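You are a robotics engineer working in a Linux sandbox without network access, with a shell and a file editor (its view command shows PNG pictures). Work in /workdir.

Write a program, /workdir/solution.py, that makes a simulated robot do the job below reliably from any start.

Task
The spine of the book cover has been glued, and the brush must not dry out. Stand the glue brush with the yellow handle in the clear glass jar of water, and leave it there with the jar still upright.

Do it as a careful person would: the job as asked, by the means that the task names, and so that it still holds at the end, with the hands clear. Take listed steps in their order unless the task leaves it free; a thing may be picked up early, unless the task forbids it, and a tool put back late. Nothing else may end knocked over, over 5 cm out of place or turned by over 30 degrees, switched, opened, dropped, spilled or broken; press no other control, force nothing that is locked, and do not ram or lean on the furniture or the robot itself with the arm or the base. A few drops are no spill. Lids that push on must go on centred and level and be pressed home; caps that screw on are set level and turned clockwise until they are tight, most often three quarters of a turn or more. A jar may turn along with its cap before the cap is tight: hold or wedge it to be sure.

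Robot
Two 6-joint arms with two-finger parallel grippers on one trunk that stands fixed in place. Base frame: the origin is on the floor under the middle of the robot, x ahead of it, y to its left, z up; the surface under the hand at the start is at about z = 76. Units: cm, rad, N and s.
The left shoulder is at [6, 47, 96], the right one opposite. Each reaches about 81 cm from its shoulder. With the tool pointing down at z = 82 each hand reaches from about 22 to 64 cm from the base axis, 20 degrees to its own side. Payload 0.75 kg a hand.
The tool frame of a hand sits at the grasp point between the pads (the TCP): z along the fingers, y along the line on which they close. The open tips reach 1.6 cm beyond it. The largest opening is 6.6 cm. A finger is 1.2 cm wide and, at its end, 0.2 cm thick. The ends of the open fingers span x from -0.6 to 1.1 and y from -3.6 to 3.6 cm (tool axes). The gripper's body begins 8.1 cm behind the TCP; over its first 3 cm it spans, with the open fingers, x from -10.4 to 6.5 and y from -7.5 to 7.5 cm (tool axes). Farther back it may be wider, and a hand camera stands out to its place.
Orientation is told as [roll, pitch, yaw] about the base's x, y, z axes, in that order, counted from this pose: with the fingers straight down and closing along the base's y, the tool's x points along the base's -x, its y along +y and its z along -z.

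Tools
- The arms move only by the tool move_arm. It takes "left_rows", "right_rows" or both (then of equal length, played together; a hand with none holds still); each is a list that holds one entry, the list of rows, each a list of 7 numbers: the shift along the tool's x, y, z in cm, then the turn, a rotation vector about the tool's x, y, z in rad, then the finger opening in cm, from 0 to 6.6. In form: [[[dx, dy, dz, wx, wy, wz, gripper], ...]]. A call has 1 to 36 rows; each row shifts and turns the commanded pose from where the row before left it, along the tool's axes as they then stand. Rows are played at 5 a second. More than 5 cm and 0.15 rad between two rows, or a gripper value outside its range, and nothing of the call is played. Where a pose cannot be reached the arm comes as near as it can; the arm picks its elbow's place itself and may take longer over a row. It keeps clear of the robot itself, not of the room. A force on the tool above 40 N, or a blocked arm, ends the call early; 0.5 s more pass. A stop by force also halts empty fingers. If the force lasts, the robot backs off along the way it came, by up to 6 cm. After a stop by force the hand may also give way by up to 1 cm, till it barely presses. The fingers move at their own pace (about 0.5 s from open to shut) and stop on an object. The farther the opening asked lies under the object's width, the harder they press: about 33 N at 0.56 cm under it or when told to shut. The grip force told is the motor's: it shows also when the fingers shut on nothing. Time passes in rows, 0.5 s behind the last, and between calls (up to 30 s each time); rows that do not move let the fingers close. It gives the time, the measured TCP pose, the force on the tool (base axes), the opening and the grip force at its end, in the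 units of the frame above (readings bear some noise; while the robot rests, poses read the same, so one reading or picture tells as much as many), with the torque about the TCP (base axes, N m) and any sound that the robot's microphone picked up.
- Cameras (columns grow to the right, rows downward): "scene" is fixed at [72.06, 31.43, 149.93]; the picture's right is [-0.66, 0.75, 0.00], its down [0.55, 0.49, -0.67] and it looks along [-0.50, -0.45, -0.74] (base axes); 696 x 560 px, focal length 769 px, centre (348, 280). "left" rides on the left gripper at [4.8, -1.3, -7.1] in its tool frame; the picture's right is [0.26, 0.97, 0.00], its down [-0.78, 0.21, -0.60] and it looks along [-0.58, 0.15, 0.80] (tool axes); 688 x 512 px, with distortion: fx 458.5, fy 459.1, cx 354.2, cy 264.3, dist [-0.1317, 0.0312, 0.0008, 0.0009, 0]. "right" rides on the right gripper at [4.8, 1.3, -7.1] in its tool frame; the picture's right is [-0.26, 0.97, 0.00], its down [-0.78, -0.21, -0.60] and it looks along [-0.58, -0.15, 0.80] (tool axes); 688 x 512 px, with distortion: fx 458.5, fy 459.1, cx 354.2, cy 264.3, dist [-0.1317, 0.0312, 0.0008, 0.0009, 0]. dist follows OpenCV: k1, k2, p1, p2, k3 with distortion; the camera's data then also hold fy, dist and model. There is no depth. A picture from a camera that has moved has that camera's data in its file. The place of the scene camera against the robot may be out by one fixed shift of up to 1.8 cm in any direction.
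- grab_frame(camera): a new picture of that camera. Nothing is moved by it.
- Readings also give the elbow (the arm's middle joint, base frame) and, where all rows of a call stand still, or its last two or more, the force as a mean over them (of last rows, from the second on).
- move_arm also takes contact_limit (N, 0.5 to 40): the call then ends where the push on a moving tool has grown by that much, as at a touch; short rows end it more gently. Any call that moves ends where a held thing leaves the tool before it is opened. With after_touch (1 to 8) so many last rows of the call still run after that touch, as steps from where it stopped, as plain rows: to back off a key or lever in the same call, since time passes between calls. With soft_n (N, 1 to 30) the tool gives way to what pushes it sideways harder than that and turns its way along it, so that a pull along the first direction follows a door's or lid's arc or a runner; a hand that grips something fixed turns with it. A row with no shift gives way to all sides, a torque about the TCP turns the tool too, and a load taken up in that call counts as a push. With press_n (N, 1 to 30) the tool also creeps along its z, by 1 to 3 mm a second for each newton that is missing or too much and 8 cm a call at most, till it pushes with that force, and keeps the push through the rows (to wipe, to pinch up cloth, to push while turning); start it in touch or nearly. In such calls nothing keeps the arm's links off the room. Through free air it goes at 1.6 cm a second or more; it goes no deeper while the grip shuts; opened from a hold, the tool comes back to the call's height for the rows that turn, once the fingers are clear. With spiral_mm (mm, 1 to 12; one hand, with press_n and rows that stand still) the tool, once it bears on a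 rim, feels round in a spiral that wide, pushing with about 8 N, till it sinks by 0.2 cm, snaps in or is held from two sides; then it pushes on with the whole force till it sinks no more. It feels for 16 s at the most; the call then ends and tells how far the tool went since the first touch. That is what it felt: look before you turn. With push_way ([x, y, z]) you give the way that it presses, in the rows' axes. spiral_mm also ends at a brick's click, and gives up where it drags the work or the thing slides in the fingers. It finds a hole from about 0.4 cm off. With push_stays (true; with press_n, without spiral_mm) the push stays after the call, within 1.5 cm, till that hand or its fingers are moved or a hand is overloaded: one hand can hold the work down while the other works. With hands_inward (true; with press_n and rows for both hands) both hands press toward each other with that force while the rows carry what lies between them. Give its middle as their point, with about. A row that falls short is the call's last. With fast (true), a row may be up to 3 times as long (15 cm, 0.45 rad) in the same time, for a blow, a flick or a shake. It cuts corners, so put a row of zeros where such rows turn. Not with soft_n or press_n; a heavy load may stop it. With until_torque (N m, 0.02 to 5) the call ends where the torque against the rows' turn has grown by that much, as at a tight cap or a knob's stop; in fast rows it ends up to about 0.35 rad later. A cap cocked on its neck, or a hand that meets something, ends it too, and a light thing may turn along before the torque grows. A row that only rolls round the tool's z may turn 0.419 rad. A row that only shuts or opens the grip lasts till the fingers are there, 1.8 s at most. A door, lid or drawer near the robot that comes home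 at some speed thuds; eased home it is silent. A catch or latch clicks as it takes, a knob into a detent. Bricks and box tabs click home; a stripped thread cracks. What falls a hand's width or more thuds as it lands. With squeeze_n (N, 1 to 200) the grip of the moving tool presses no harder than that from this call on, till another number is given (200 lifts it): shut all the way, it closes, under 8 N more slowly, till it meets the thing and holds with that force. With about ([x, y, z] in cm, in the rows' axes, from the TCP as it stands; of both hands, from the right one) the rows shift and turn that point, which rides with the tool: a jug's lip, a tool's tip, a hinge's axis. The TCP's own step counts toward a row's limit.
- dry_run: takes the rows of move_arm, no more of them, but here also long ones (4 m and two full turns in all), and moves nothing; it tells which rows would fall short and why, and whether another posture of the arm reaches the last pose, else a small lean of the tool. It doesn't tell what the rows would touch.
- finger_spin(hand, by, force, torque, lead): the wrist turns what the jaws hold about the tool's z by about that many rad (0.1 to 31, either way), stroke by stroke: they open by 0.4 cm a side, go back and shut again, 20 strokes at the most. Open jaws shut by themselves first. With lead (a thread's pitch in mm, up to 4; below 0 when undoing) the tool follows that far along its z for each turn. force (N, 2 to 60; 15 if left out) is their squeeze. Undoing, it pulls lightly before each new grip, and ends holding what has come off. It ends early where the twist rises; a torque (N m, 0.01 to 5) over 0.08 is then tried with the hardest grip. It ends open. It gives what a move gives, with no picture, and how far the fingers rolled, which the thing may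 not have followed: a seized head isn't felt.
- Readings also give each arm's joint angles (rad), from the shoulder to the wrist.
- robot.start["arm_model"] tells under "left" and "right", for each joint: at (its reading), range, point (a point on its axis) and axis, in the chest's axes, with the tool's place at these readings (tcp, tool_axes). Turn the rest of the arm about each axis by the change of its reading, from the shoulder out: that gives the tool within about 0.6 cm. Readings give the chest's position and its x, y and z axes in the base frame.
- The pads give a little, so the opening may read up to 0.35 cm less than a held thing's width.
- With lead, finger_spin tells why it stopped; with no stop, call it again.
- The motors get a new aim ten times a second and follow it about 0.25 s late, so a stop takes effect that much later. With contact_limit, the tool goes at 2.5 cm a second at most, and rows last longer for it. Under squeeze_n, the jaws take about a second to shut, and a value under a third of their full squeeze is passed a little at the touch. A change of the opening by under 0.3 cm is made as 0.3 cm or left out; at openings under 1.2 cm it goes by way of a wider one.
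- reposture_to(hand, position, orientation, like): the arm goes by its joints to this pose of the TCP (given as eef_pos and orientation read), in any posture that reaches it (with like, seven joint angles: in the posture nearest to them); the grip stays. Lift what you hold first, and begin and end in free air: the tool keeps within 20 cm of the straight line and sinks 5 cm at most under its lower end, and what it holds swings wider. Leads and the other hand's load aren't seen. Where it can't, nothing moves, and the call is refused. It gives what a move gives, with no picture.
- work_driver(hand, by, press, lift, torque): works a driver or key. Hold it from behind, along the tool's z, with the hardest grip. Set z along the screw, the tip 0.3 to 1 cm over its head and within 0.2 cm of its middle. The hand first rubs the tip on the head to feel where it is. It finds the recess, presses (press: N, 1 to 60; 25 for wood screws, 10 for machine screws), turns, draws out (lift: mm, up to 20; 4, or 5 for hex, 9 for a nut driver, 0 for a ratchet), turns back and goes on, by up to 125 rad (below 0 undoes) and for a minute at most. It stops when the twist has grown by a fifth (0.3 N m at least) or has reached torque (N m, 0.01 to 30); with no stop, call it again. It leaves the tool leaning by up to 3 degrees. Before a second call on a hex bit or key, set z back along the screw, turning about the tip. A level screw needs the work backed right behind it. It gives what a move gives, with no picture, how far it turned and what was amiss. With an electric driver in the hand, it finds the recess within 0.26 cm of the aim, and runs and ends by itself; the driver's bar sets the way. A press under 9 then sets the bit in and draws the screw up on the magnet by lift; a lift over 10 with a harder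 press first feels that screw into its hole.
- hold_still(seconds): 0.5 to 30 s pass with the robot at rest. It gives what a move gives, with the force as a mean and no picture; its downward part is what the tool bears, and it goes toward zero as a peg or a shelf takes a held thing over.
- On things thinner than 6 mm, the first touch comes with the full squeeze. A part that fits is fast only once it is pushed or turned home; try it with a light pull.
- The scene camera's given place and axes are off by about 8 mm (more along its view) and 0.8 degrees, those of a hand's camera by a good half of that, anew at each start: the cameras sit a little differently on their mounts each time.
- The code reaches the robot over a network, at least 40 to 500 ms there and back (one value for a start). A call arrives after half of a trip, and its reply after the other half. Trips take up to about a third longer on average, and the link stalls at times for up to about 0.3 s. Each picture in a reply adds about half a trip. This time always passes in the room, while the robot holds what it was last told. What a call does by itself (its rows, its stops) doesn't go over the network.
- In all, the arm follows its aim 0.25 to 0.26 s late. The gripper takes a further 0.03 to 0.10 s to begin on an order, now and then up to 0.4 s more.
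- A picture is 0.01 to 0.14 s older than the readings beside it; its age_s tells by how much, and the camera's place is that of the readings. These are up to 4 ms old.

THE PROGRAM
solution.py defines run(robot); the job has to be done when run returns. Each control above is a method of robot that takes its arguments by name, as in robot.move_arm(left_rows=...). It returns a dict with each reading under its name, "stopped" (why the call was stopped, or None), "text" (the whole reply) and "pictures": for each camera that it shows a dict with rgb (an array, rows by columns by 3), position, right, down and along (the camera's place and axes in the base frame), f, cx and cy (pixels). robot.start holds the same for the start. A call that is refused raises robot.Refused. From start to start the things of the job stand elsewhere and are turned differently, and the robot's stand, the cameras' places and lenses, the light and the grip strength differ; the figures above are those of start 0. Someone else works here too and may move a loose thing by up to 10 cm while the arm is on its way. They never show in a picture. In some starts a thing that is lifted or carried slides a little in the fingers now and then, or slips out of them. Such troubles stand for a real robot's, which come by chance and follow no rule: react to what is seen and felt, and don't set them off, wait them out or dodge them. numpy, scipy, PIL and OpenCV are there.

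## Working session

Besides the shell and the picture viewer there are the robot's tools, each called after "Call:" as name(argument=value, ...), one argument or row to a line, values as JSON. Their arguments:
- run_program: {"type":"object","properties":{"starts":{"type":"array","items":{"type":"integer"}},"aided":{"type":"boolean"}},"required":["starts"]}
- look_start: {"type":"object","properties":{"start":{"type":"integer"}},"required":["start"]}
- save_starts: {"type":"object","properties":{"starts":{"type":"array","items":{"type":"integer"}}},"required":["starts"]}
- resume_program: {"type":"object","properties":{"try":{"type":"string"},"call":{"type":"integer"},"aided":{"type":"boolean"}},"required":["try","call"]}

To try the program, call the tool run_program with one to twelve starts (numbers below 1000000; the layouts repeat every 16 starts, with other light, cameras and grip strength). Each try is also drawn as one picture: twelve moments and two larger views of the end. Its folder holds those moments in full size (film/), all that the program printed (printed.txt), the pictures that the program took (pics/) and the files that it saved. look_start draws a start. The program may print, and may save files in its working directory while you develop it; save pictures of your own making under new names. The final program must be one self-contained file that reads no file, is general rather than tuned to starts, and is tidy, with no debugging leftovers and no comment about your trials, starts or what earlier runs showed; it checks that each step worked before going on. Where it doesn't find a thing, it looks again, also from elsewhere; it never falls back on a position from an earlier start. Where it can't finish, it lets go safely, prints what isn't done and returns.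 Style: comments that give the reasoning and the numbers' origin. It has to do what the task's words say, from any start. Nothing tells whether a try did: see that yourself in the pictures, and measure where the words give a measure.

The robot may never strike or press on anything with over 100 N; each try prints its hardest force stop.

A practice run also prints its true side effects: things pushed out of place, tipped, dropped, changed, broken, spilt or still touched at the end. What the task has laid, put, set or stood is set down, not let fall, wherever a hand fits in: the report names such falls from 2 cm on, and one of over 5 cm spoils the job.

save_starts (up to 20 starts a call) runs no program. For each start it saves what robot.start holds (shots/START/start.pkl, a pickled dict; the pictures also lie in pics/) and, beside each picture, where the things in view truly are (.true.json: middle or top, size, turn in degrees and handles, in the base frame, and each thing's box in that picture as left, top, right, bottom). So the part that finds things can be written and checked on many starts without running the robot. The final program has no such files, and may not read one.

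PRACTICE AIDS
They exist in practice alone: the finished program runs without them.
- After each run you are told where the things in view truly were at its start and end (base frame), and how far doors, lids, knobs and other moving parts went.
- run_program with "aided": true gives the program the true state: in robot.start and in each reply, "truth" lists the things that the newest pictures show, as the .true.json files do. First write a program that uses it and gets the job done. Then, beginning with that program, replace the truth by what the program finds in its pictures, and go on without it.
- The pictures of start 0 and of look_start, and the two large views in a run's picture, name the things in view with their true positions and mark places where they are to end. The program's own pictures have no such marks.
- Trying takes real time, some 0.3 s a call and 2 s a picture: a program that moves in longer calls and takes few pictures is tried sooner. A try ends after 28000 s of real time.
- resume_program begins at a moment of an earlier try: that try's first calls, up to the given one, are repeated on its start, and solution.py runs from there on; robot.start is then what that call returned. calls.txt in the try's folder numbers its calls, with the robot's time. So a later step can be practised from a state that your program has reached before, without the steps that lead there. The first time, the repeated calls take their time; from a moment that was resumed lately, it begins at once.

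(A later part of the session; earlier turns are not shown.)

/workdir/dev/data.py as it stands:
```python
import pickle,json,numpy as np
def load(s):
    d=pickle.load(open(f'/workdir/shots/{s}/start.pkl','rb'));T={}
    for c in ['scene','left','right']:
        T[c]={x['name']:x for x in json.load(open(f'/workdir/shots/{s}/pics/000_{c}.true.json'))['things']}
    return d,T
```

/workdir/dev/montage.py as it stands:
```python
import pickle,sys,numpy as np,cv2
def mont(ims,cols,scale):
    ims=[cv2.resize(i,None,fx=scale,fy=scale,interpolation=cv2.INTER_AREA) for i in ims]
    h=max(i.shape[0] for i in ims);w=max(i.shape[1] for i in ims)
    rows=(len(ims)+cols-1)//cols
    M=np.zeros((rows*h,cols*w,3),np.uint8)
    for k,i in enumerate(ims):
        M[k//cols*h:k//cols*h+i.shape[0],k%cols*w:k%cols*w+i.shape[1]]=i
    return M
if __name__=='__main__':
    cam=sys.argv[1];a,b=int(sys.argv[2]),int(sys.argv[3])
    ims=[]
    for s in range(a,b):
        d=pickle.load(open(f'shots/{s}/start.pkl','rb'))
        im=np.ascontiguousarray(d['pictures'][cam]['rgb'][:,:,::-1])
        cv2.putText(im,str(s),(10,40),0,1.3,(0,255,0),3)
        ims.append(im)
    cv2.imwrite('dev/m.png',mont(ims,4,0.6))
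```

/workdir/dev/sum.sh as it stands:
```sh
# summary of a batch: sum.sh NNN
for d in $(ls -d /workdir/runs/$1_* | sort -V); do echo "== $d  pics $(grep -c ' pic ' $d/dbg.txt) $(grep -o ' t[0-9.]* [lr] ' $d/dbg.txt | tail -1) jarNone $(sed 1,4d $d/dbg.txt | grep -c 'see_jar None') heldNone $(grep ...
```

Call:
run_program(
  starts=[9,11,14,17,18,20,22,23,24,27,29,31],
  aided=true,
)

```text
start 9: the program ran to its end; ended at 64 s after 45 calls; force stops 0; side effects: none; picture: runs/012_start9/film.png
truly, at the start (base frame, cm): glue brush middle [48.5, -7.5, 76.4], turned -77.0 degrees; water jar middle [48.8, 17.1, 80.8], turned -141.0 degrees; eraser middle [58.0, -4.0, 76.6], turned -65.0 degrees; bone folder middle [60.5, 15.2, 76.3], turned -78.0 degrees; grey board middle [59.5, -20.5, 76.1], turned -4.0 degrees; pencil middle [63.5, -2.5, 76.4], turned -96.0 degrees; glue pot middle [60.5, 33.5, 78.3], turned -90.0 degrees
truly, at the end (base frame, cm): glue brush middle [49.8, 18.9, 84.2], turned -120.0 degrees; water jar middle [48.8, 17.1, 80.8], turned -141.0 degrees; sponge middle [61.5, 48.0, 77.5]; cotton rag middle [59.6, 62.4, 77.0], its own corners [[63.4, 66.8, 76.1], [68.7, 60.4, 76.1], [53.1, 54.3, 76.1], [55.7, 65.1, 76.5]], 64% lying open; glue pot middle [60.5, 33.5, 78.3], turned -90.0 degrees
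truly, parts that move: cover spine turns from 90 (shut) to 0 (open) degrees: -0 at the start, -0 to -0 on the way, -0 at the end; front board turns from 90 (shut) to 0 (open) degrees: 0 at the start, 0 to 0 on the way, 0 at the end; third signature turns from 0 (shut) to 175 (open) degrees: -0 at the start, -0 to -0 on the way, -0 at the end; fifth signature turns from 0 (shut) to 175 (open) degrees: -0 at the start, -0 to -0 on the way, -0 at the end; second signature turns from 0 (shut) to 175 (open) degrees: -0 at the start, -0 to -0 on the way, -0 at the end; fourth signature turns from 0 (shut) to 175 (open) degrees: -0 at the start, -0 to -0 on the way, -0 at the end
Done: the brush stands in the upright jar.

start 11: the program ran to its end; ended at 75 s after 50 calls; force stops 0; side effects: none; picture: runs/012_start11/film.png
truly, at the start (base frame, cm): glue brush middle [35.0, -4.5, 76.4], turned 122.0 degrees; water jar middle [50.7, 39.0, 80.8], turned -111.0 degrees; eraser middle [63.0, 1.0, 76.6], turned -65.0 degrees
truly, at the end (base frame, cm): glue brush middle [51.8, 40.7, 84.2], turned -127.0 degrees; water jar middle [50.7, 39.0, 80.8], turned -111.0 degrees; sponge middle [66.5, 53.0, 77.5]; glue pot middle [65.5, 38.5, 78.3], turned -90.0 degrees; cotton rag middle [64.6, 67.4, 77.0], its own corners [[68.4, 71.8, 76.1], [73.7, 65.5, 76.1], [58.1, 59.3, 76.1], [60.7, 70.1, 76.5]], 64% lying open
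Done: the brush stands in the upright jar.

start 14: the program ran to its end; ended at 106 s after 68 calls; force stops 0; side effects: none; picture: runs/012_start14/film.png
truly, at the start (base frame, cm): glue brush middle [28.1, -0.9, 76.4], turned -87.0 degrees; water jar middle [33.7, 25.4, 80.8], turned -51.0 degrees; eraser middle [53.0, -9.0, 76.6], turned -65.0 degrees; bone folder middle [55.5, 10.2, 76.3], turned -78.0 degrees; pencil middle [58.5, -7.5, 76.4], turned -96.0 degrees; glue pot middle [55.5, 28.5, 78.3], turned -90.0 degrees; sponge middle [56.5, 43.0, 77.5]; grey board middle [54.5, -25.5, 76.1], turned -4.0 degrees
truly, at the end (base frame, cm): glue brush middle [34.3, 27.4, 84.2], turned -108.0 degrees; water jar middle [33.7, 25.4, 80.8], turned -51.0 degrees; cotton rag middle [54.6, 57.4, 77.0], its own corners [[58.4, 61.8, 76.1], [63.7, 55.4, 76.1], [48.1, 49.3, 76.1], [50.7, 60.1, 76.5]], 64% lying open; sponge middle [56.5, 43.0, 77.5]; bone folder middle [55.5, 10.2, 76.3], turned -78.0 degrees; glue pot middle [55.5, 28.5, 78.3], turned -90.0 degrees
Setback: the brush has moved.
Done: the brush stands in the upright jar.

start 17: the program ran to its end; ended at 94 s after 52 calls; force stops 0; side effects: none; picture: runs/012_start17/film.png
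truly, at the start (base frame, cm): glue brush middle [30.3, -6.2, 76.4], turned -27.0 degrees; water jar middle [44.0, 9.5, 80.8], turned -46.0 degrees; eraser middle [53.0, -9.0, 76.6], turned -65.0 degrees; bone folder middle [55.4, 10.2, 76.3], turned -78.0 degrees
truly, at the end (base frame, cm): glue brush middle [42.8, 7.8, 84.1], turned 54.0 degrees; water jar middle [44.0, 9.5, 80.8], turned -46.0 degrees; cotton rag middle [54.6, 57.4, 77.0], its own corners [[58.4, 61.8, 76.1], [63.7, 55.5, 76.1], [48.1, 49.3, 76.1], [50.7, 60.1, 76.5]], 64% lying open; sponge middle [56.5, 43.0, 77.5]; eraser middle [53.0, -9.0, 76.6], turned -65.0 degrees; bone folder middle [55.4, 10.2, 76.3], turned -78.0 degrees; glue pot middle [55.5, 28.5, 78.3], turned -90.0 degrees; pencil middle [58.5, -7.5, 76.4], turned -96.0 degrees
truly, parts that move: front board turns from 90 (shut) to 0 (open) degrees: 0 at the start, 0 to 0 on the way, 0 at the end; cover spine turns from 90 (shut) to 0 (open) degrees: -0 at the start, -0 to -0 on the way, -0 at the end
Done: the brush stands in the upright jar.

start 18: the program ran to its end; ended at 67 s after 45 calls; force stops 0; side effects: none; picture: runs/012_start18/film.png
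truly, at the start (base frame, cm): glue brush middle [29.6, -10.0, 76.4], turned 10.0 degrees; water jar middle [40.3, 6.3, 80.8], turned 122.0 degrees; glue pot middle [55.5, 18.5, 78.3], turned -90.0 degrees; bone folder middle [55.4, 0.2, 76.3], turned -78.0 degrees; eraser middle [53.0, -19.0, 76.6], turned -65.0 degrees; pencil middle [58.5, -17.5, 76.4], turned -96.0 degrees; sponge middle [56.5, 33.0, 77.5]; grey board middle [54.5, -35.5, 76.1], turned -4.0 degrees; foil sheet middle [67.4, 16.5, 76.1], its own corners [[62.6, 24.0, 76.1], [62.3, 9.1, 76.0], [72.3, 8.9, 76.0], [72.5, 23.9, 76.1]], 100% lying open
truly, at the end (base frame, cm): glue brush middle [40.1, 8.4, 84.1], turned -83.0 degrees; water jar middle [40.3, 6.3, 80.8], turned 122.0 degrees; glue pot middle [55.5, 18.5, 78.3], turned -90.0 degrees; grey board middle [54.5, -35.5, 76.1], turned -4.0 degrees; bone folder middle [55.4, 0.2, 76.3], turned -78.0 degrees; ruler middle [53.0, -76.0, 76.1], turned -88.0 degrees; foil sheet middle [67.4, 16.5, 76.1], its own corners [[62.6, 24.0, 76.1], [62.3, 9.1, 76.0], [72.3, 8.9, 76.0], [72.5, 23.9, 76.1]], 100% lying open; iron weight middle [67.8, -48.8, 79.9], turned -90.0 degrees
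truly, parts that move: front board turns from 90 (shut) to 0 (open) degrees: 0 at the start, 0 to 0 on the way, 0 at the end
Done: the brush stands in the upright jar.

start 20: the program ran to its end; ended at 96 s after 64 calls; force stops 0; side effects: none; picture: runs/012_start20/film.png
truly, at the start (base frame, cm): glue brush middle [48.1, -17.6, 76.4], turned -93.0 degrees; water jar middle [42.2, 6.9, 80.8], turned -78.0 degrees; bone folder middle [65.5, 10.2, 76.3], turned -78.0 degrees; grey board middle [64.5, -25.5, 76.1], turned -4.0 degrees; eraser middle [63.0, -9.0, 76.6], turned -65.0 degrees; glue pot middle [65.5, 28.5, 78.3], turned -90.0 degrees
truly, at the end (base frame, cm): glue brush middle [42.0, 8.9, 84.2], turned -83.0 degrees; water jar middle [42.2, 6.9, 80.8], turned -78.0 degrees; bone folder middle [65.5, 10.2, 76.3], turned -78.0 degrees; ruler middle [63.0, -66.0, 76.1], turned -88.0 degrees
truly, parts that move: cover spine turns from 90 (shut) to 0 (open) degrees: -0 at the start, -0 to -0 on the way, -0 at the end
Setback: the brush has moved.
Done: the brush stands in the upright jar.

start 22: the program ran to its end; ended at 80 s after 47 calls; force stops 0; side effects: none; picture: runs/012_start22/film.png
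truly, at the start (base frame, cm): glue brush middle [40.0, -15.7, 76.4], turned 138.0 degrees; water jar middle [47.6, 13.4, 80.8], turned -105.0 degrees; glue pot middle [60.5, 23.5, 78.3], turned -90.0 degrees; bone folder middle [60.4, 5.2, 76.3], turned -78.0 degrees; eraser middle [58.0, -14.0, 76.6], turned -65.0 degrees
truly, at the end (base frame, cm): glue brush middle [46.2, 11.8, 84.2], turned 57.0 degrees; water jar middle [47.6, 13.4, 80.8], turned -105.0 degrees; glue pot middle [60.5, 23.5, 78.3], turned -90.0 degrees; sponge middle [61.5, 38.0, 77.5]; ruler middle [58.0, -71.0, 76.1], turned -88.0 degrees; bone folder middle [60.4, 5.2, 76.3], turned -78.0 degrees; grey board middle [59.5, -30.5, 76.1], turned -4.0 degrees; cotton rag middle [59.6, 52.4, 77.0], its own corners [[63.4, 56.8, 76.1], [68.7, 50.5, 76.1], [53.1, 44.3, 76.1], [55.7, 55.1, 76.5]], 64% lying open
truly, parts that move: cover spine turns from 90 (shut) to 0 (open) degrees: -0 at the start, -0 to -0 on the way, -0 at the end; front board turns from 90 (shut) to 0 (open) degrees: 0 at the start, 0 to 0 on the way, 0 at the end
Done: the brush stands in the upright jar.

start 23: the program ran to its end; ended at 89 s after 53 calls; force stops 0; side effects: none; picture: runs/012_start23/film.png
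truly, at the start (base frame, cm): glue brush middle [40.0, -1.2, 76.4], turned -55.0 degrees; water jar middle [42.1, 13.5, 80.8], turned -169.0 degrees; bone folder middle [60.5, 15.2, 76.3], turned -78.0 degrees; glue pot middle [60.5, 33.5, 78.3], turned -90.0 degrees; eraser middle [58.0, -4.0, 76.6], turned -65.0 degrees; grey board middle [59.5, -20.5, 76.1], turned -4.0 degrees; pencil middle [63.5, -2.5, 76.4], turned -96.0 degrees
truly, at the end (base frame, cm): glue brush middle [42.1, 15.6, 84.1], turned -91.0 degrees; water jar middle [42.1, 13.5, 80.8], turned -169.0 degrees; ruler middle [58.0, -61.0, 76.1], turned -88.0 degrees; bone folder middle [60.5, 15.2, 76.3], turned -78.0 degrees; glue pot middle [60.5, 33.5, 78.3], turned -90.0 degrees
Done: the brush stands in the upright jar.

start 24: the program ran to its end; ended at 61 s after 47 calls; force stops 0; side effects: none; picture: runs/012_start24/film.png
truly, at the start (base frame, cm): glue brush middle [40.4, -39.3, 76.4], turned 155.0 degrees; water jar middle [35.5, -3.4, 80.8], turned -42.0 degrees; cotton rag middle [54.6, 27.4, 77.0], its own corners [[58.4, 31.8, 76.1], [63.7, 25.5, 76.1], [48.1, 19.3, 76.1], [50.7, 30.1, 76.5]], 64% lying open; eraser middle [53.0, -39.0, 76.6], turned -65.0 degrees; pencil middle [58.5, -37.5, 76.4], turned -96.0 degrees; grey board middle [54.5, -55.5, 76.1], turned -4.0 degrees
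truly, at the end (base frame, cm): glue brush middle [37.1, -4.7, 84.2], turned 147.0 degrees; water jar middle [35.5, -3.4, 80.8], turned -42.0 degrees; grey board middle [54.5, -55.5, 76.1], turned -4.0 degrees; eraser middle [53.0, -39.0, 76.6], turned -65.0 degrees; cotton rag middle [54.6, 27.4, 77.0], its own corners [[58.4, 31.8, 76.1], [63.7, 25.5, 76.1], [48.1, 19.3, 76.1], [50.7, 30.1, 76.5]], 64% lying open; sponge middle [56.5, 13.0, 77.5]; pencil middle [58.5, -37.5, 76.4], turned -96.0 degrees; glue pot middle [55.5, -1.5, 78.3], turned -90.0 degrees
truly, parts that move: cover spine turns from 90 (shut) to 0 (open) degrees: -0 at the start, -0 to -0 on the way, -0 at the end; third signature turns from 0 (shut) to 175 (open) degrees: -0 at the start, -0 to -0 on the way, -0 at the end; fifth signature turns from 0 (shut) to 175 (open) degrees: -0 at the start, -0 to -0 on the way, -0 at the end; fourth signature turns from 0 (shut) to 175 (open) degrees: -0 at the start, -0 to -0 on the way, -0 at the end; second signature turns from 0 (shut) to 175 (open) degrees: -0 at the start, -0 to -0 on the way, -0 at the end; front board turns from 90 (shut) to 0 (open) degrees: 0 at the start, 0 to 0 on the way, 0 at the end
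Done: the brush stands in the upright jar.

start 27: the program ran to its end; ended at 188 s after 105 calls; force stops 0; side effects: none; picture: runs/012_start27/film.png
truly, at the start (base frame, cm): glue brush middle [35.0, -4.5, 76.4], turned 122.0 degrees; water jar middle [50.7, 39.0, 80.8], turned -111.0 degrees; glue pot middle [65.5, 38.5, 78.3], turned -90.0 degrees; bone folder middle [65.4, 20.2, 76.3], turned -78.0 degrees; eraser middle [63.0, 1.0, 76.6], turned -65.0 degrees
truly, at the end (base frame, cm): glue brush middle [49.9, 37.1, 84.1], turned 69.0 degrees; water jar middle [50.7, 39.0, 80.8], turned -111.0 degrees; sponge middle [66.5, 53.0, 77.5]; glue pot middle [65.5, 38.5, 78.3], turned -90.0 degrees; cotton rag middle [64.6, 67.4, 77.0], its own corners [[68.4, 71.8, 76.1], [73.7, 65.5, 76.1], [58.1, 59.3, 76.1], [60.7, 70.1, 76.5]], 64% lying open
truly, parts that move: cover spine turns from 90 (shut) to 0 (open) degrees: -0 at the start, -0 to -0 on the way, -0 at the end; front board turns from 90 (shut) to 0 (open) degrees: 0 at the start, 0 to 0 on the way, 0 at the end
Setback: the held brush and the jar do not show together.
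Setback: the brush has moved.
Done: the brush stands in the upright jar.

start 29: the program ran to its end; ended at 121 s after 69 calls; force stops 0; side effects: none; picture: runs/012_start29/film.png
truly, at the start (base frame, cm): glue brush middle [36.4, -13.9, 76.4], turned -67.0 degrees; water jar middle [39.2, 11.3, 80.8], turned -16.0 degrees; grey board middle [54.5, -15.5, 76.1], turned -4.0 degrees; eraser middle [53.0, 1.0, 76.6], turned -65.0 degrees; pencil middle [58.5, 2.5, 76.4], turned -96.0 degrees
truly, at the end (base frame, cm): glue brush middle [39.3, 13.4, 84.1], turned -91.0 degrees; water jar middle [39.2, 11.3, 80.8], turned -16.0 degrees; ruler middle [53.0, -56.0, 76.1], turned -88.0 degrees; eraser middle [53.0, 1.0, 76.6], turned -65.0 degrees; bone folder middle [55.5, 20.2, 76.3], turned -78.0 degrees; press platen middle [74.5, -55.5, 86.7], slid to 0.0 (shut 0.0, open 6.5)
truly, parts that move: cover spine turns from 90 (shut) to 0 (open) degrees: -0 at the start, -0 to -0 on the way, -0 at the end; front board turns from 90 (shut) to 0 (open) degrees: 0 at the start, 0 to 0 on the way, 0 at the end; press screw turns from 0 (shut) to 2925 (open) degrees: 0 at the start, 0 to 0 on the way, 0 at the end; press platen slides from 0 (shut) to 65 (open) mm: 0 at the start, 0 to 0 on the way, 0 at the end
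Setback: the brush has moved.
Done: the brush stands in the upright jar.

start 31: the program ran to its end; ended at 75 s after 50 calls; force stops 0; side effects: none; picture: runs/012_start31/film.png
truly, at the start (base frame, cm): glue brush middle [36.5, 2.2, 76.4], turned 166.0 degrees; water jar middle [35.7, 18.6, 80.8], turned -146.0 degrees; glue pot middle [55.5, 28.5, 78.3], turned -90.0 degrees; eraser middle [53.0, -9.0, 76.6], turned -65.0 degrees; bone folder middle [55.4, 10.2, 76.3], turned -78.0 degrees; sponge middle [56.5, 43.0, 77.5]; pencil middle [58.5, -7.5, 76.4], turned -96.0 degrees
truly, at the end (base frame, cm): glue brush middle [36.7, 20.4, 84.2], turned -125.0 degrees; water jar middle [35.7, 18.6, 80.8], turned -145.0 degrees; cotton rag middle [54.6, 57.4, 77.0], its own corners [[58.4, 61.8, 76.1], [63.7, 55.5, 76.1], [48.1, 49.3, 76.1], [50.7, 60.1, 76.5]], 64% lying open; sponge middle [56.5, 43.0, 77.5]; glue pot middle [55.5, 28.5, 78.3], turned -90.0 degrees
truly, parts that move: cover spine turns from 90 (shut) to 0 (open) degrees: -0 at the start, -0 to -0 on the way, -0 at the end; front board turns from 90 (shut) to 0 (open) degrees: 0 at the start, 0 to 0 on the way, 0 at the end
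Done: the brush stands in the upright jar.
```

```bash
cd /workdir && cp dev/sol.py dev/sol_v012.py; sh dev/sum.sh 012 | sed 's#/workdir/runs/##' | grep -v Done; for s in 14 20 27 29; do echo == $s; grep -B7 ">>> Setback: the brush has moved" runs/012_start$s/dbg.txt | grep "pic\|fit_l" | cut -c1-140; done
```

```text
== 012_start9  pics 16  t63.1 l  jarNone 0 heldNone 0 standFalse 0 lie 0.3 1.3 1.6 2.0 2.0 2.1 
pick_up left side-1 tilt30 sw0 grip13.0 merit 1.00 stand [ 1.  0. 20.]
fit_held n2 misfit 1.56 side-1 tilt31 sw2 grip12.1 ERR[-0.   -0.24 -0.38]
fit_held n2 misfit 0.40 side-1 tilt31 sw2 grip12.0 ERR[-0.14 -0.22 -0.17]
== 012_start11  pics 18  t74.3 r  jarNone 3 heldNone 0 standFalse 1 lie 0.3 0.0 0.6 0.6 0.7 0.8 0.9 
pick_up left side1 tilt-10 sw0 grip13.0 merit 0.61 stand [ 0.62 30.   20.  ]
pick_up left side1 tilt-20 sw0 grip14.5 merit 0.77 stand [  0.59 280.02  20.  ]
fit_held n1 misfit 0.23 side1 tilt-20 sw0 grip14.4 ERR[ 0.31 -0.46  0.41]
fit_held n1 misfit 0.21 side1 tilt-20 sw0 grip14.2 ERR[ 0.37 -0.56  0.67]
fit_held n1 misfit 0.24 side1 tilt-21 sw1 grip14.0 ERR[ 0.39 -0.49  0.72]
== 012_start14  pics 26  t105.7 r  jarNone 2 heldNone 2 standFalse 0 lie 0.3 0.9 1.0 15.7 0.1 0.3 0.3 0.3 0.3 0.4 
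pick_up left side1 tilt0 sw0 grip13.0 merit 1.00 stand [ 1.  0. 20.]
>>> Setback: the brush has moved.
pick_up left side1 tilt0 sw0 grip13.0 merit 1.00 stand [ 1.  0. 20.]
fit_held n2 misfit 0.45 side1 tilt-3 sw0 grip13.9 ERR[ 0.09  0.3  -0.42]
fit_held n2 misfit 0.41 side1 tilt-3 sw0 grip13.7 ERR[ 0.02  0.13 -0.27]
== 012_start17  pics 17  t91.9 l  jarNone 0 heldNone 1 standFalse 0 lie 0.3 0.4 0.6 0.7 0.9 1.0 
pick_up left side1 tilt0 sw0 grip13.0 merit 1.00 stand [ 1.  0. 20.]
fit_held n2 misfit 0.28 side1 tilt4 sw-3 grip11.3 ERR[ 0.03  0.12 -0.39]
fit_held n2 misfit 0.26 side1 tilt4 sw-3 grip11.5 ERR[ 0.06  0.24 -0.42]
== 012_start18  pics 14  t66.1 r  jarNone 0 heldNone 0 standFalse 0 lie 0.6 0.7 0.8 0.9 0.9 1.0 
pick_up right side1 tilt0 sw0 grip13.0 merit 1.00 stand [ 1. 10. 20.]
fit_held n2 misfit 0.44 side1 tilt1 sw-2 grip15.7 ERR[ 0.09 -0.08 -0.5 ]
== 012_start20  pics 23  t94.7 r  jarNone 1 heldNone 0 standFalse 0 lie 0.2 1.4 1.7 15.3 0.2 1.0 1.2 1.3 1.4 1.3 
pick_up right side1 tilt0 sw0 grip13.0 merit 1.00 stand [ 1. 10. 20.]
>>> Setback: the brush has moved.
pick_up right side1 tilt0 sw0 grip13.0 merit 1.00 stand [ 1. 10. 20.]
fit_held n2 misfit 0.38 side1 tilt-1 sw5 grip14.1 ERR[ 0.05 -0.18 -0.34]
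fit_held n2 misfit 0.31 side1 tilt-1 sw5 grip14.1 ERR[ 0.07 -0.06 -0.32]
== 012_start22  pics 16  t78.1 r  jarNone 0 heldNone 0 standFalse 0 lie 0.7 1.1 1.0 1.0 1.0 1.0 
pick_up right side1 tilt0 sw0 grip13.0 merit 1.00 stand [ 0.81 80.01 10.  ]
fit_held n2 misfit 0.48 side1 tilt-1 sw3 grip12.4 ERR[ 0.02 -0.09 -0.23]
fit_held n2 misfit 0.49 side1 tilt-1 sw3 grip12.3 ERR[-0.16  0.03 -0.08]
== 012_start23  pics 19  t88.8 l  jarNone 0 heldNone 2 standFalse 0 lie 0.1 0.2 0.4 0.4 0.4 0.5 
pick_up right side1 tilt0 sw0 grip13.0 merit 0.83 stand [ 0.92 30.   20.  ]
fit_held n2 misfit 0.29 side1 tilt-1 sw2 grip13.9 ERR[ 0.1  -0.22 -0.36]
fit_held n2 misfit 0.26 side1 tilt-1 sw1 grip14.1 ERR[-0.01 -0.15 -0.55]
== 012_start24  pics 16  t60.7 r  jarNone 0 heldNone 0 standFalse 0 lie 0.5 0.6 0.6 0.7 0.8 0.8 
pick_up right side1 tilt0 sw0 grip13.0 merit 1.00 stand [ 1.  0. 20.]
fit_held n2 misfit 0.41 side1 tilt-3 sw1 grip13.8 ERR[ 0.07  0.03 -0.21]
fit_held n2 misfit 0.41 side1 tilt-3 sw1 grip13.8 ERR[ 0.07  0.24 -0.17]
== 012_start27  pics 32  t186.8 l  jarNone 5 heldNone 0 standFalse 0 lie 0.1 0.4 0.5 1.0 1.3 1.2 0.1 0.6 13.2 0.2 0.7 0.7 0.8 0.8 0.8 
pick_up left side1 tilt-20 sw0 grip14.5 merit 0.54 stand [  0.59 280.02  20.  ]
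>>> Setback: the held brush and the jar do not show together.
handier_place c[39.74  5.64 76.47] tip[35.09 13.7  76.47] yaw120 el0
pick_up left side1 tilt-10 sw0 grip14.5 merit 1.00 stand [ 1. 20. 20.]
>>> Setback: the brush has moved.
pick_up left side1 tilt-10 sw0 grip13.0 merit 1.00 stand [ 0.62 30.   20.  ]
fit_held n2 misfit 0.27 side1 tilt-10 sw-3 grip13.9 ERR[ 0.15  0.22 -0.42]
fit_held n2 misfit 0.26 side1 tilt-9 sw-3 grip14.0 ERR[ 0.02  0.41 -0.39]
== 012_start29  pics 25  t120.6 l  jarNone 1 heldNone 2 standFalse 0 lie 0.2 1.1 9.5 0.2 1.1 1.0 0.9 1.0 1.0 
pick_up right side1 tilt0 sw0 grip13.0 merit 1.00 stand [ 1. 30. 20.]
>>> Setback: the brush has moved.
pick_up right side1 tilt0 sw0 grip13.0 merit 1.00 stand [ 1. 30. 20.]
fit_held n2 misfit 0.29 side1 tilt0 sw4 grip13.2 ERR[-0.12 -0.1  -0.41]
fit_held n2 misfit 0.26 side1 tilt0 sw4 grip13.1 ERR[-0.09 -0.14 -0.32]
== 012_start31  pics 17  t73.9 l  jarNone 0 heldNone 0 standFalse 0 lie 0.4 1.1 1.5 1.6 1.6 1.7 
pick_up left side1 tilt0 sw0 grip13.0 merit 1.00 stand [ 1.  0. 20.]
fit_held n3 misfit 0.34 side1 tilt2 sw2 grip15.7 ERR[-0.05 -0.4  -0.17]
fit_held n2 misfit 0.29 side1 tilt2 sw2 grip15.6 ERR[-0.15 -0.39 -0.07]
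== 14
  7 pic left B[29.5, -1.6, 76.4] y-87.0 t0 z[76.0, 76.8] J[33.7, 25.4, 80.8] t0
fit_lying c[28.52 -0.34 76.59] tip[29.21 -9.61 76.59] yaw-86 el0 rel[12.75 -5.38 -0.12] misfit 1.0 marks [18.6]
  9 pic left B[34.5, -3.9, 76.4] y-86.0 t0 z[76.0, 76.8] J[33.7, 25.4, 80.8] t0
fit_lying c[29.58 -5.48 84.26] tip[ 30.59 -14.72  84.26] yaw-84 el0 rel[18.08  4.3   0.26] misfit 15.7 marks []
== 20
  7 pic right B[48.1, -17.6, 76.4] y-93.0 t0 z[76.0, 76.8] J[42.2, 6.9, 80.8] t0
fit_lying c[ 47.28 -18.28  76.46] tip[ 46.07 -27.5   76.46] yaw-98 el0 rel[13.27 -5.73  0.21] misfit 1.7 marks [18.6]
  9 pic right B[43.8, -14.2, 76.4] y-93.0 t0 z[76.0, 76.8] J[42.2, 6.9, 80.8] t0
fit_lying c[ 45.87 -23.01  84.06] tip[ 44.16 -32.15  84.06] yaw-101 el0 rel[18.31  3.91 -0.17] misfit 15.3 marks []
== 27
  49 pic left B[40.1, 5.4, 76.4] y117.0 t0 z[76.0, 76.8] J[50.7, 39.0, 80.8] t0
fit_lying c[39.46  5.04 76.39] tip[34.89 13.14 76.39] yaw119 el0 rel[14.8  -9.07  0.75] misfit 0.6 marks [18.6]
  51 pic left B[46.5, 9.7, 76.4] y116.0 t0 z[76.0, 76.8] J[50.7, 39.0, 80.8] t0
fit_lying c[38.17 11.09 83.01] tip[34.01 19.4  83.01] yaw117 el0 rel[20.75  1.09 -0.96] misfit 13.2 marks [18.6]
== 29
  5 pic right B[36.4, -13.9, 76.4] y-67.0 t0 z[76.0, 76.8] J[39.2, 11.3, 80.8] t0
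fit_lying c[ 35.93 -14.2   76.41] tip[ 39.04 -22.96  76.41] yaw-70 el0 rel[12.75 -9.33 -0.9 ] misfit 1.1 marks [18.6]
  7 pic right B[31.5, -10.5, 76.4] y-67.0 t0 z[76.0, 76.8] J[39.2, 11.3, 80.8] t0
fit_lying c[ 28.75 -10.41  76.6 ] tip[ 31.86 -19.18  76.6 ] yaw-70 el0 rel[ 7.19 -5.56 -5.81] misfit 9.5 marks [6.0]
```

```bash
cd /workdir && cat > dev/fails.py <<'E'
# list pictures whose sighting failed in watch
import sys,glob,re
out=[]
for d in sorted(glob.glob(f'/workdir/runs/{sys.argv[1]}_*')):
    L=open(d+'/dbg.txt').read().split('\n');ns=[]
    for i,l in enumerate(L):
        if ' pic ' in l and ' pic ' not in L[i-1] and L[i+1].startswith('see_jar'):
            k='jar' if L[i+1]=='see_jar None' else 'held' if L[i+2]=='see_held None' else 'stand' if L[i+2]=='see_standing False' else ''
            if k==sys.argv[2]: ns.append(l.split()[0])
    if ns: out.append(d.split('/')[-1]+':'+','.join(ns[:int(sys.argv[3])]))
print(*out)
E
for k in jar held stand; do python3 dev/fails.py 012 $k 9; done; python3 dev/ov.py 4 0.48 $(python3 dev/fails.py 012 jar 4)
```

```text
012_start11:28,32,46 012_start14:65 012_start27:23
012_start14:40,47 012_start17:34 012_start23:25,32 012_start29:41,48
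012_start11:48
```

View /workdir/dev/m.png

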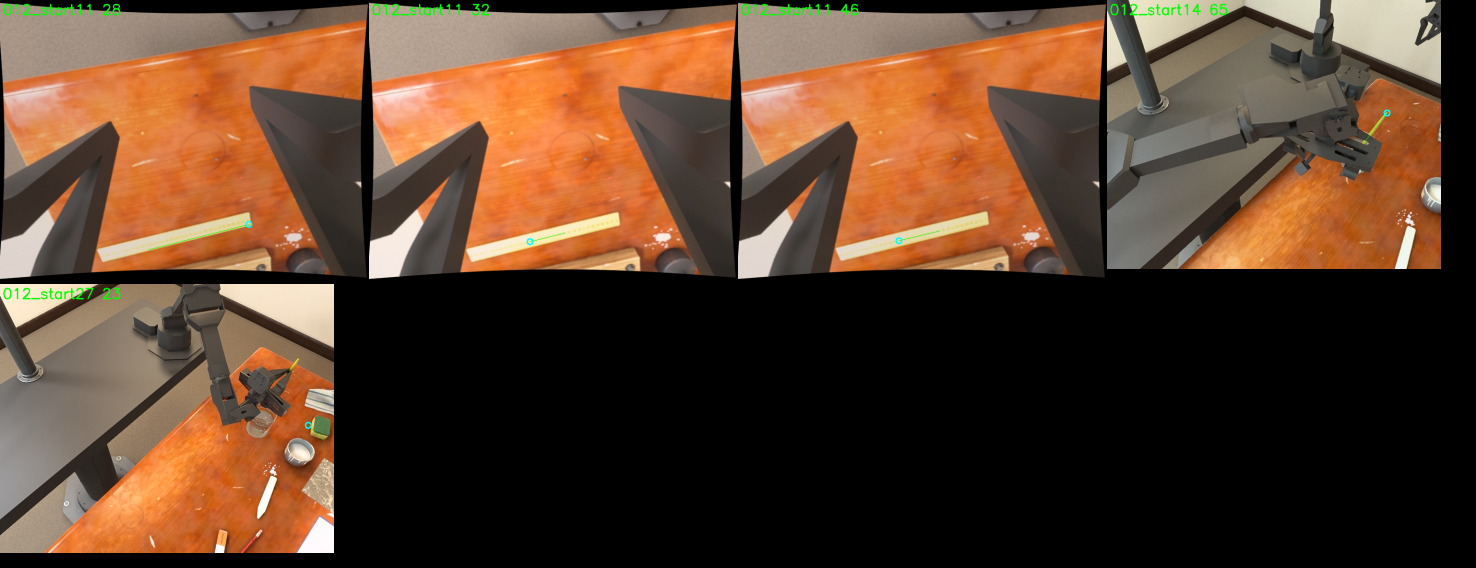

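```bash
cd /workdir && python3 dev/ov.py 4 0.48 $(python3 dev/fails.py 012 held 4) 012_start11:48; sed -n '/^  46 pic/,$p' runs/012_start11/dbg.txt | cut -c1-150
```

```text
  46 pic right B[51.8, 40.7, 84.2] y-127.0 t56 z[76.2, 92.1] J[50.7, 39.0, 80.8] t0
see_jar None
plan_post [-38.16 -45.47  49.09]
  47 t72.3 r n27 [16.36, -1.26, 120.68] lag [-0.15 -0.5   0.39] F [-2.0, -16.1, -12.6] w 6.6   B[51.8, 40.7, 84.2] y-127.0 t56 z[76.2, 92.1] J[50.7, 3
  48 pic right B[51.8, 40.7, 84.2] y-127.0 t56 z[76.2, 92.1] J[50.7, 39.0, 80.8] t0
see_jar [53.29 36.78 73.82] 0.61
see_standing False
plan_post [-29.68 -51.41  49.09]
  49 t74.3 r n4 [24.06, -5.77, 119.66] lag [ 0.06  0.22 -0.63] F [8.2, 19.4, 16.0] w 6.6   B[51.8, 40.7, 84.2] y-127.0 t56 z[76.2, 92.1] J[50.7, 39.0,
  50 pic right B[51.8, 40.7, 84.2] y-127.0 t56 z[76.2, 92.1] J[50.7, 39.0, 80.8] t0
see_jar [53.21 37.33 73.36] 0.61
see_standing True
>>> Done: the brush stands in the upright jar.
```

View /workdir/dev/m.png

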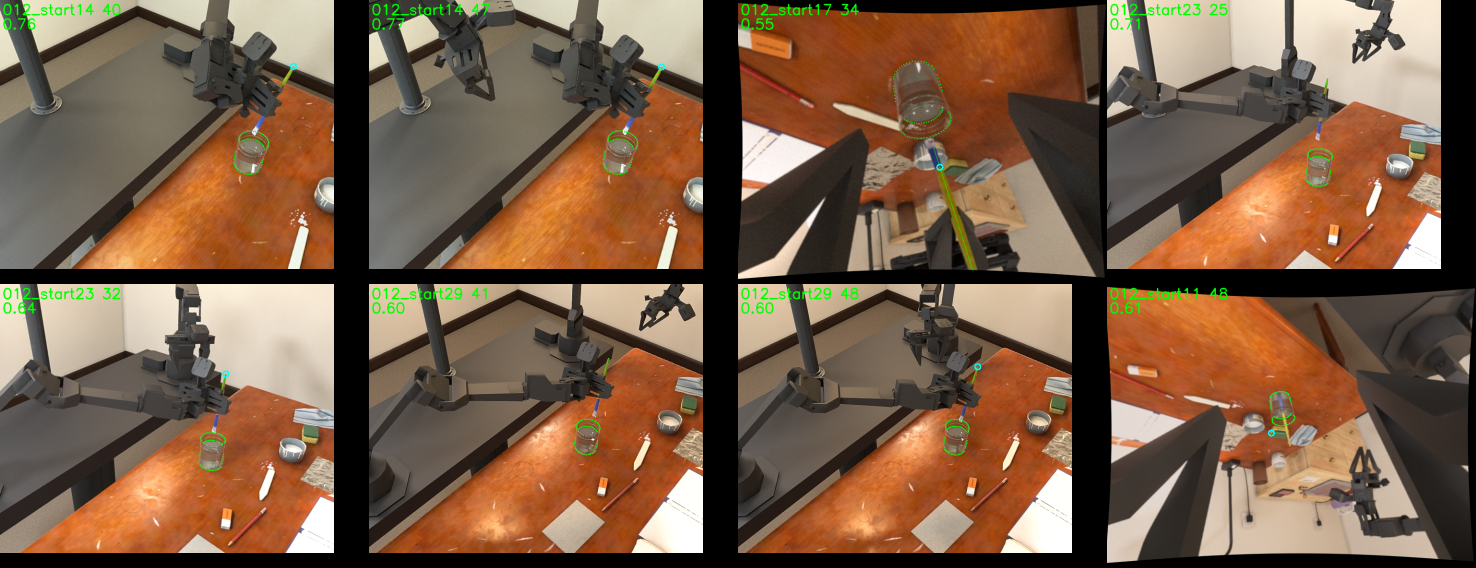

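```bash
cd /workdir/dev && python3 -c "
from data import *
A={}
for s in range(80):
    d,T=load(s)
    for c in T:
        for k,v in T[c].items(): A.setdefault(k,[]).append((v.get('centre') or v.get('top'),v.get('size')))
for k,v in A.items():
    c=np.array([x[0] for x in v]);print(k,len(v),c.min(0),c.max(0),v[0][1])
"
```

```text
glue brush 240 [ 28.1 -39.4  76.4] [48.5  2.2 76.4] [18.6, 1.1, 0.8]
water jar 240 [32.2 -3.4 80.8] [50.7 39.  80.8] [7.6, 7.4, 9.5]
eraser 210 [ 53.  -39.   76.6] [63.   1.  76.6] [6.2, 2.2, 1.2]
grey board 141 [ 54.5 -55.5  76.1] [ 64.5 -15.5  76.1] [10.5, 14.8, 0.2]
pencil 135 [ 58.5 -37.5  76.4] [63.5  2.5 76.4] [17.2, 0.8, 0.8]
glue pot 153 [55.5 -1.5 78.3] [65.5 38.5 78.3] [8.0, 7.8, 4.5]
bone folder 177 [ 55.4 -19.8  76.3] [65.5 20.2 76.3] [14.5, 2.2, 0.7]
cotton rag 15 [54.6 27.4 77. ] [54.6 57.4 77. ] None
iron weight 12 [ 67.8 -38.8  79.9] [ 67.8 -38.8  79.9] [8.0, 8.0, 7.8]
sponge 39 [56.5 13.  77.5] [66.5 53.  77.5] None
foil sheet 12 [67.4 16.4 76.1] [72.4 31.5 76.1] None
ruler 9 [ 53.  -66.   76.1] [ 63.  -56.   76.1] [31.2, 3.4, 0.3]
press screw 6 [ 74.5 -66.9 101.7] [ 74.5 -66.9 101.7] None
press platen 6 [ 74.5 -65.5  86.7] [ 74.5 -65.5  86.7] None
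```

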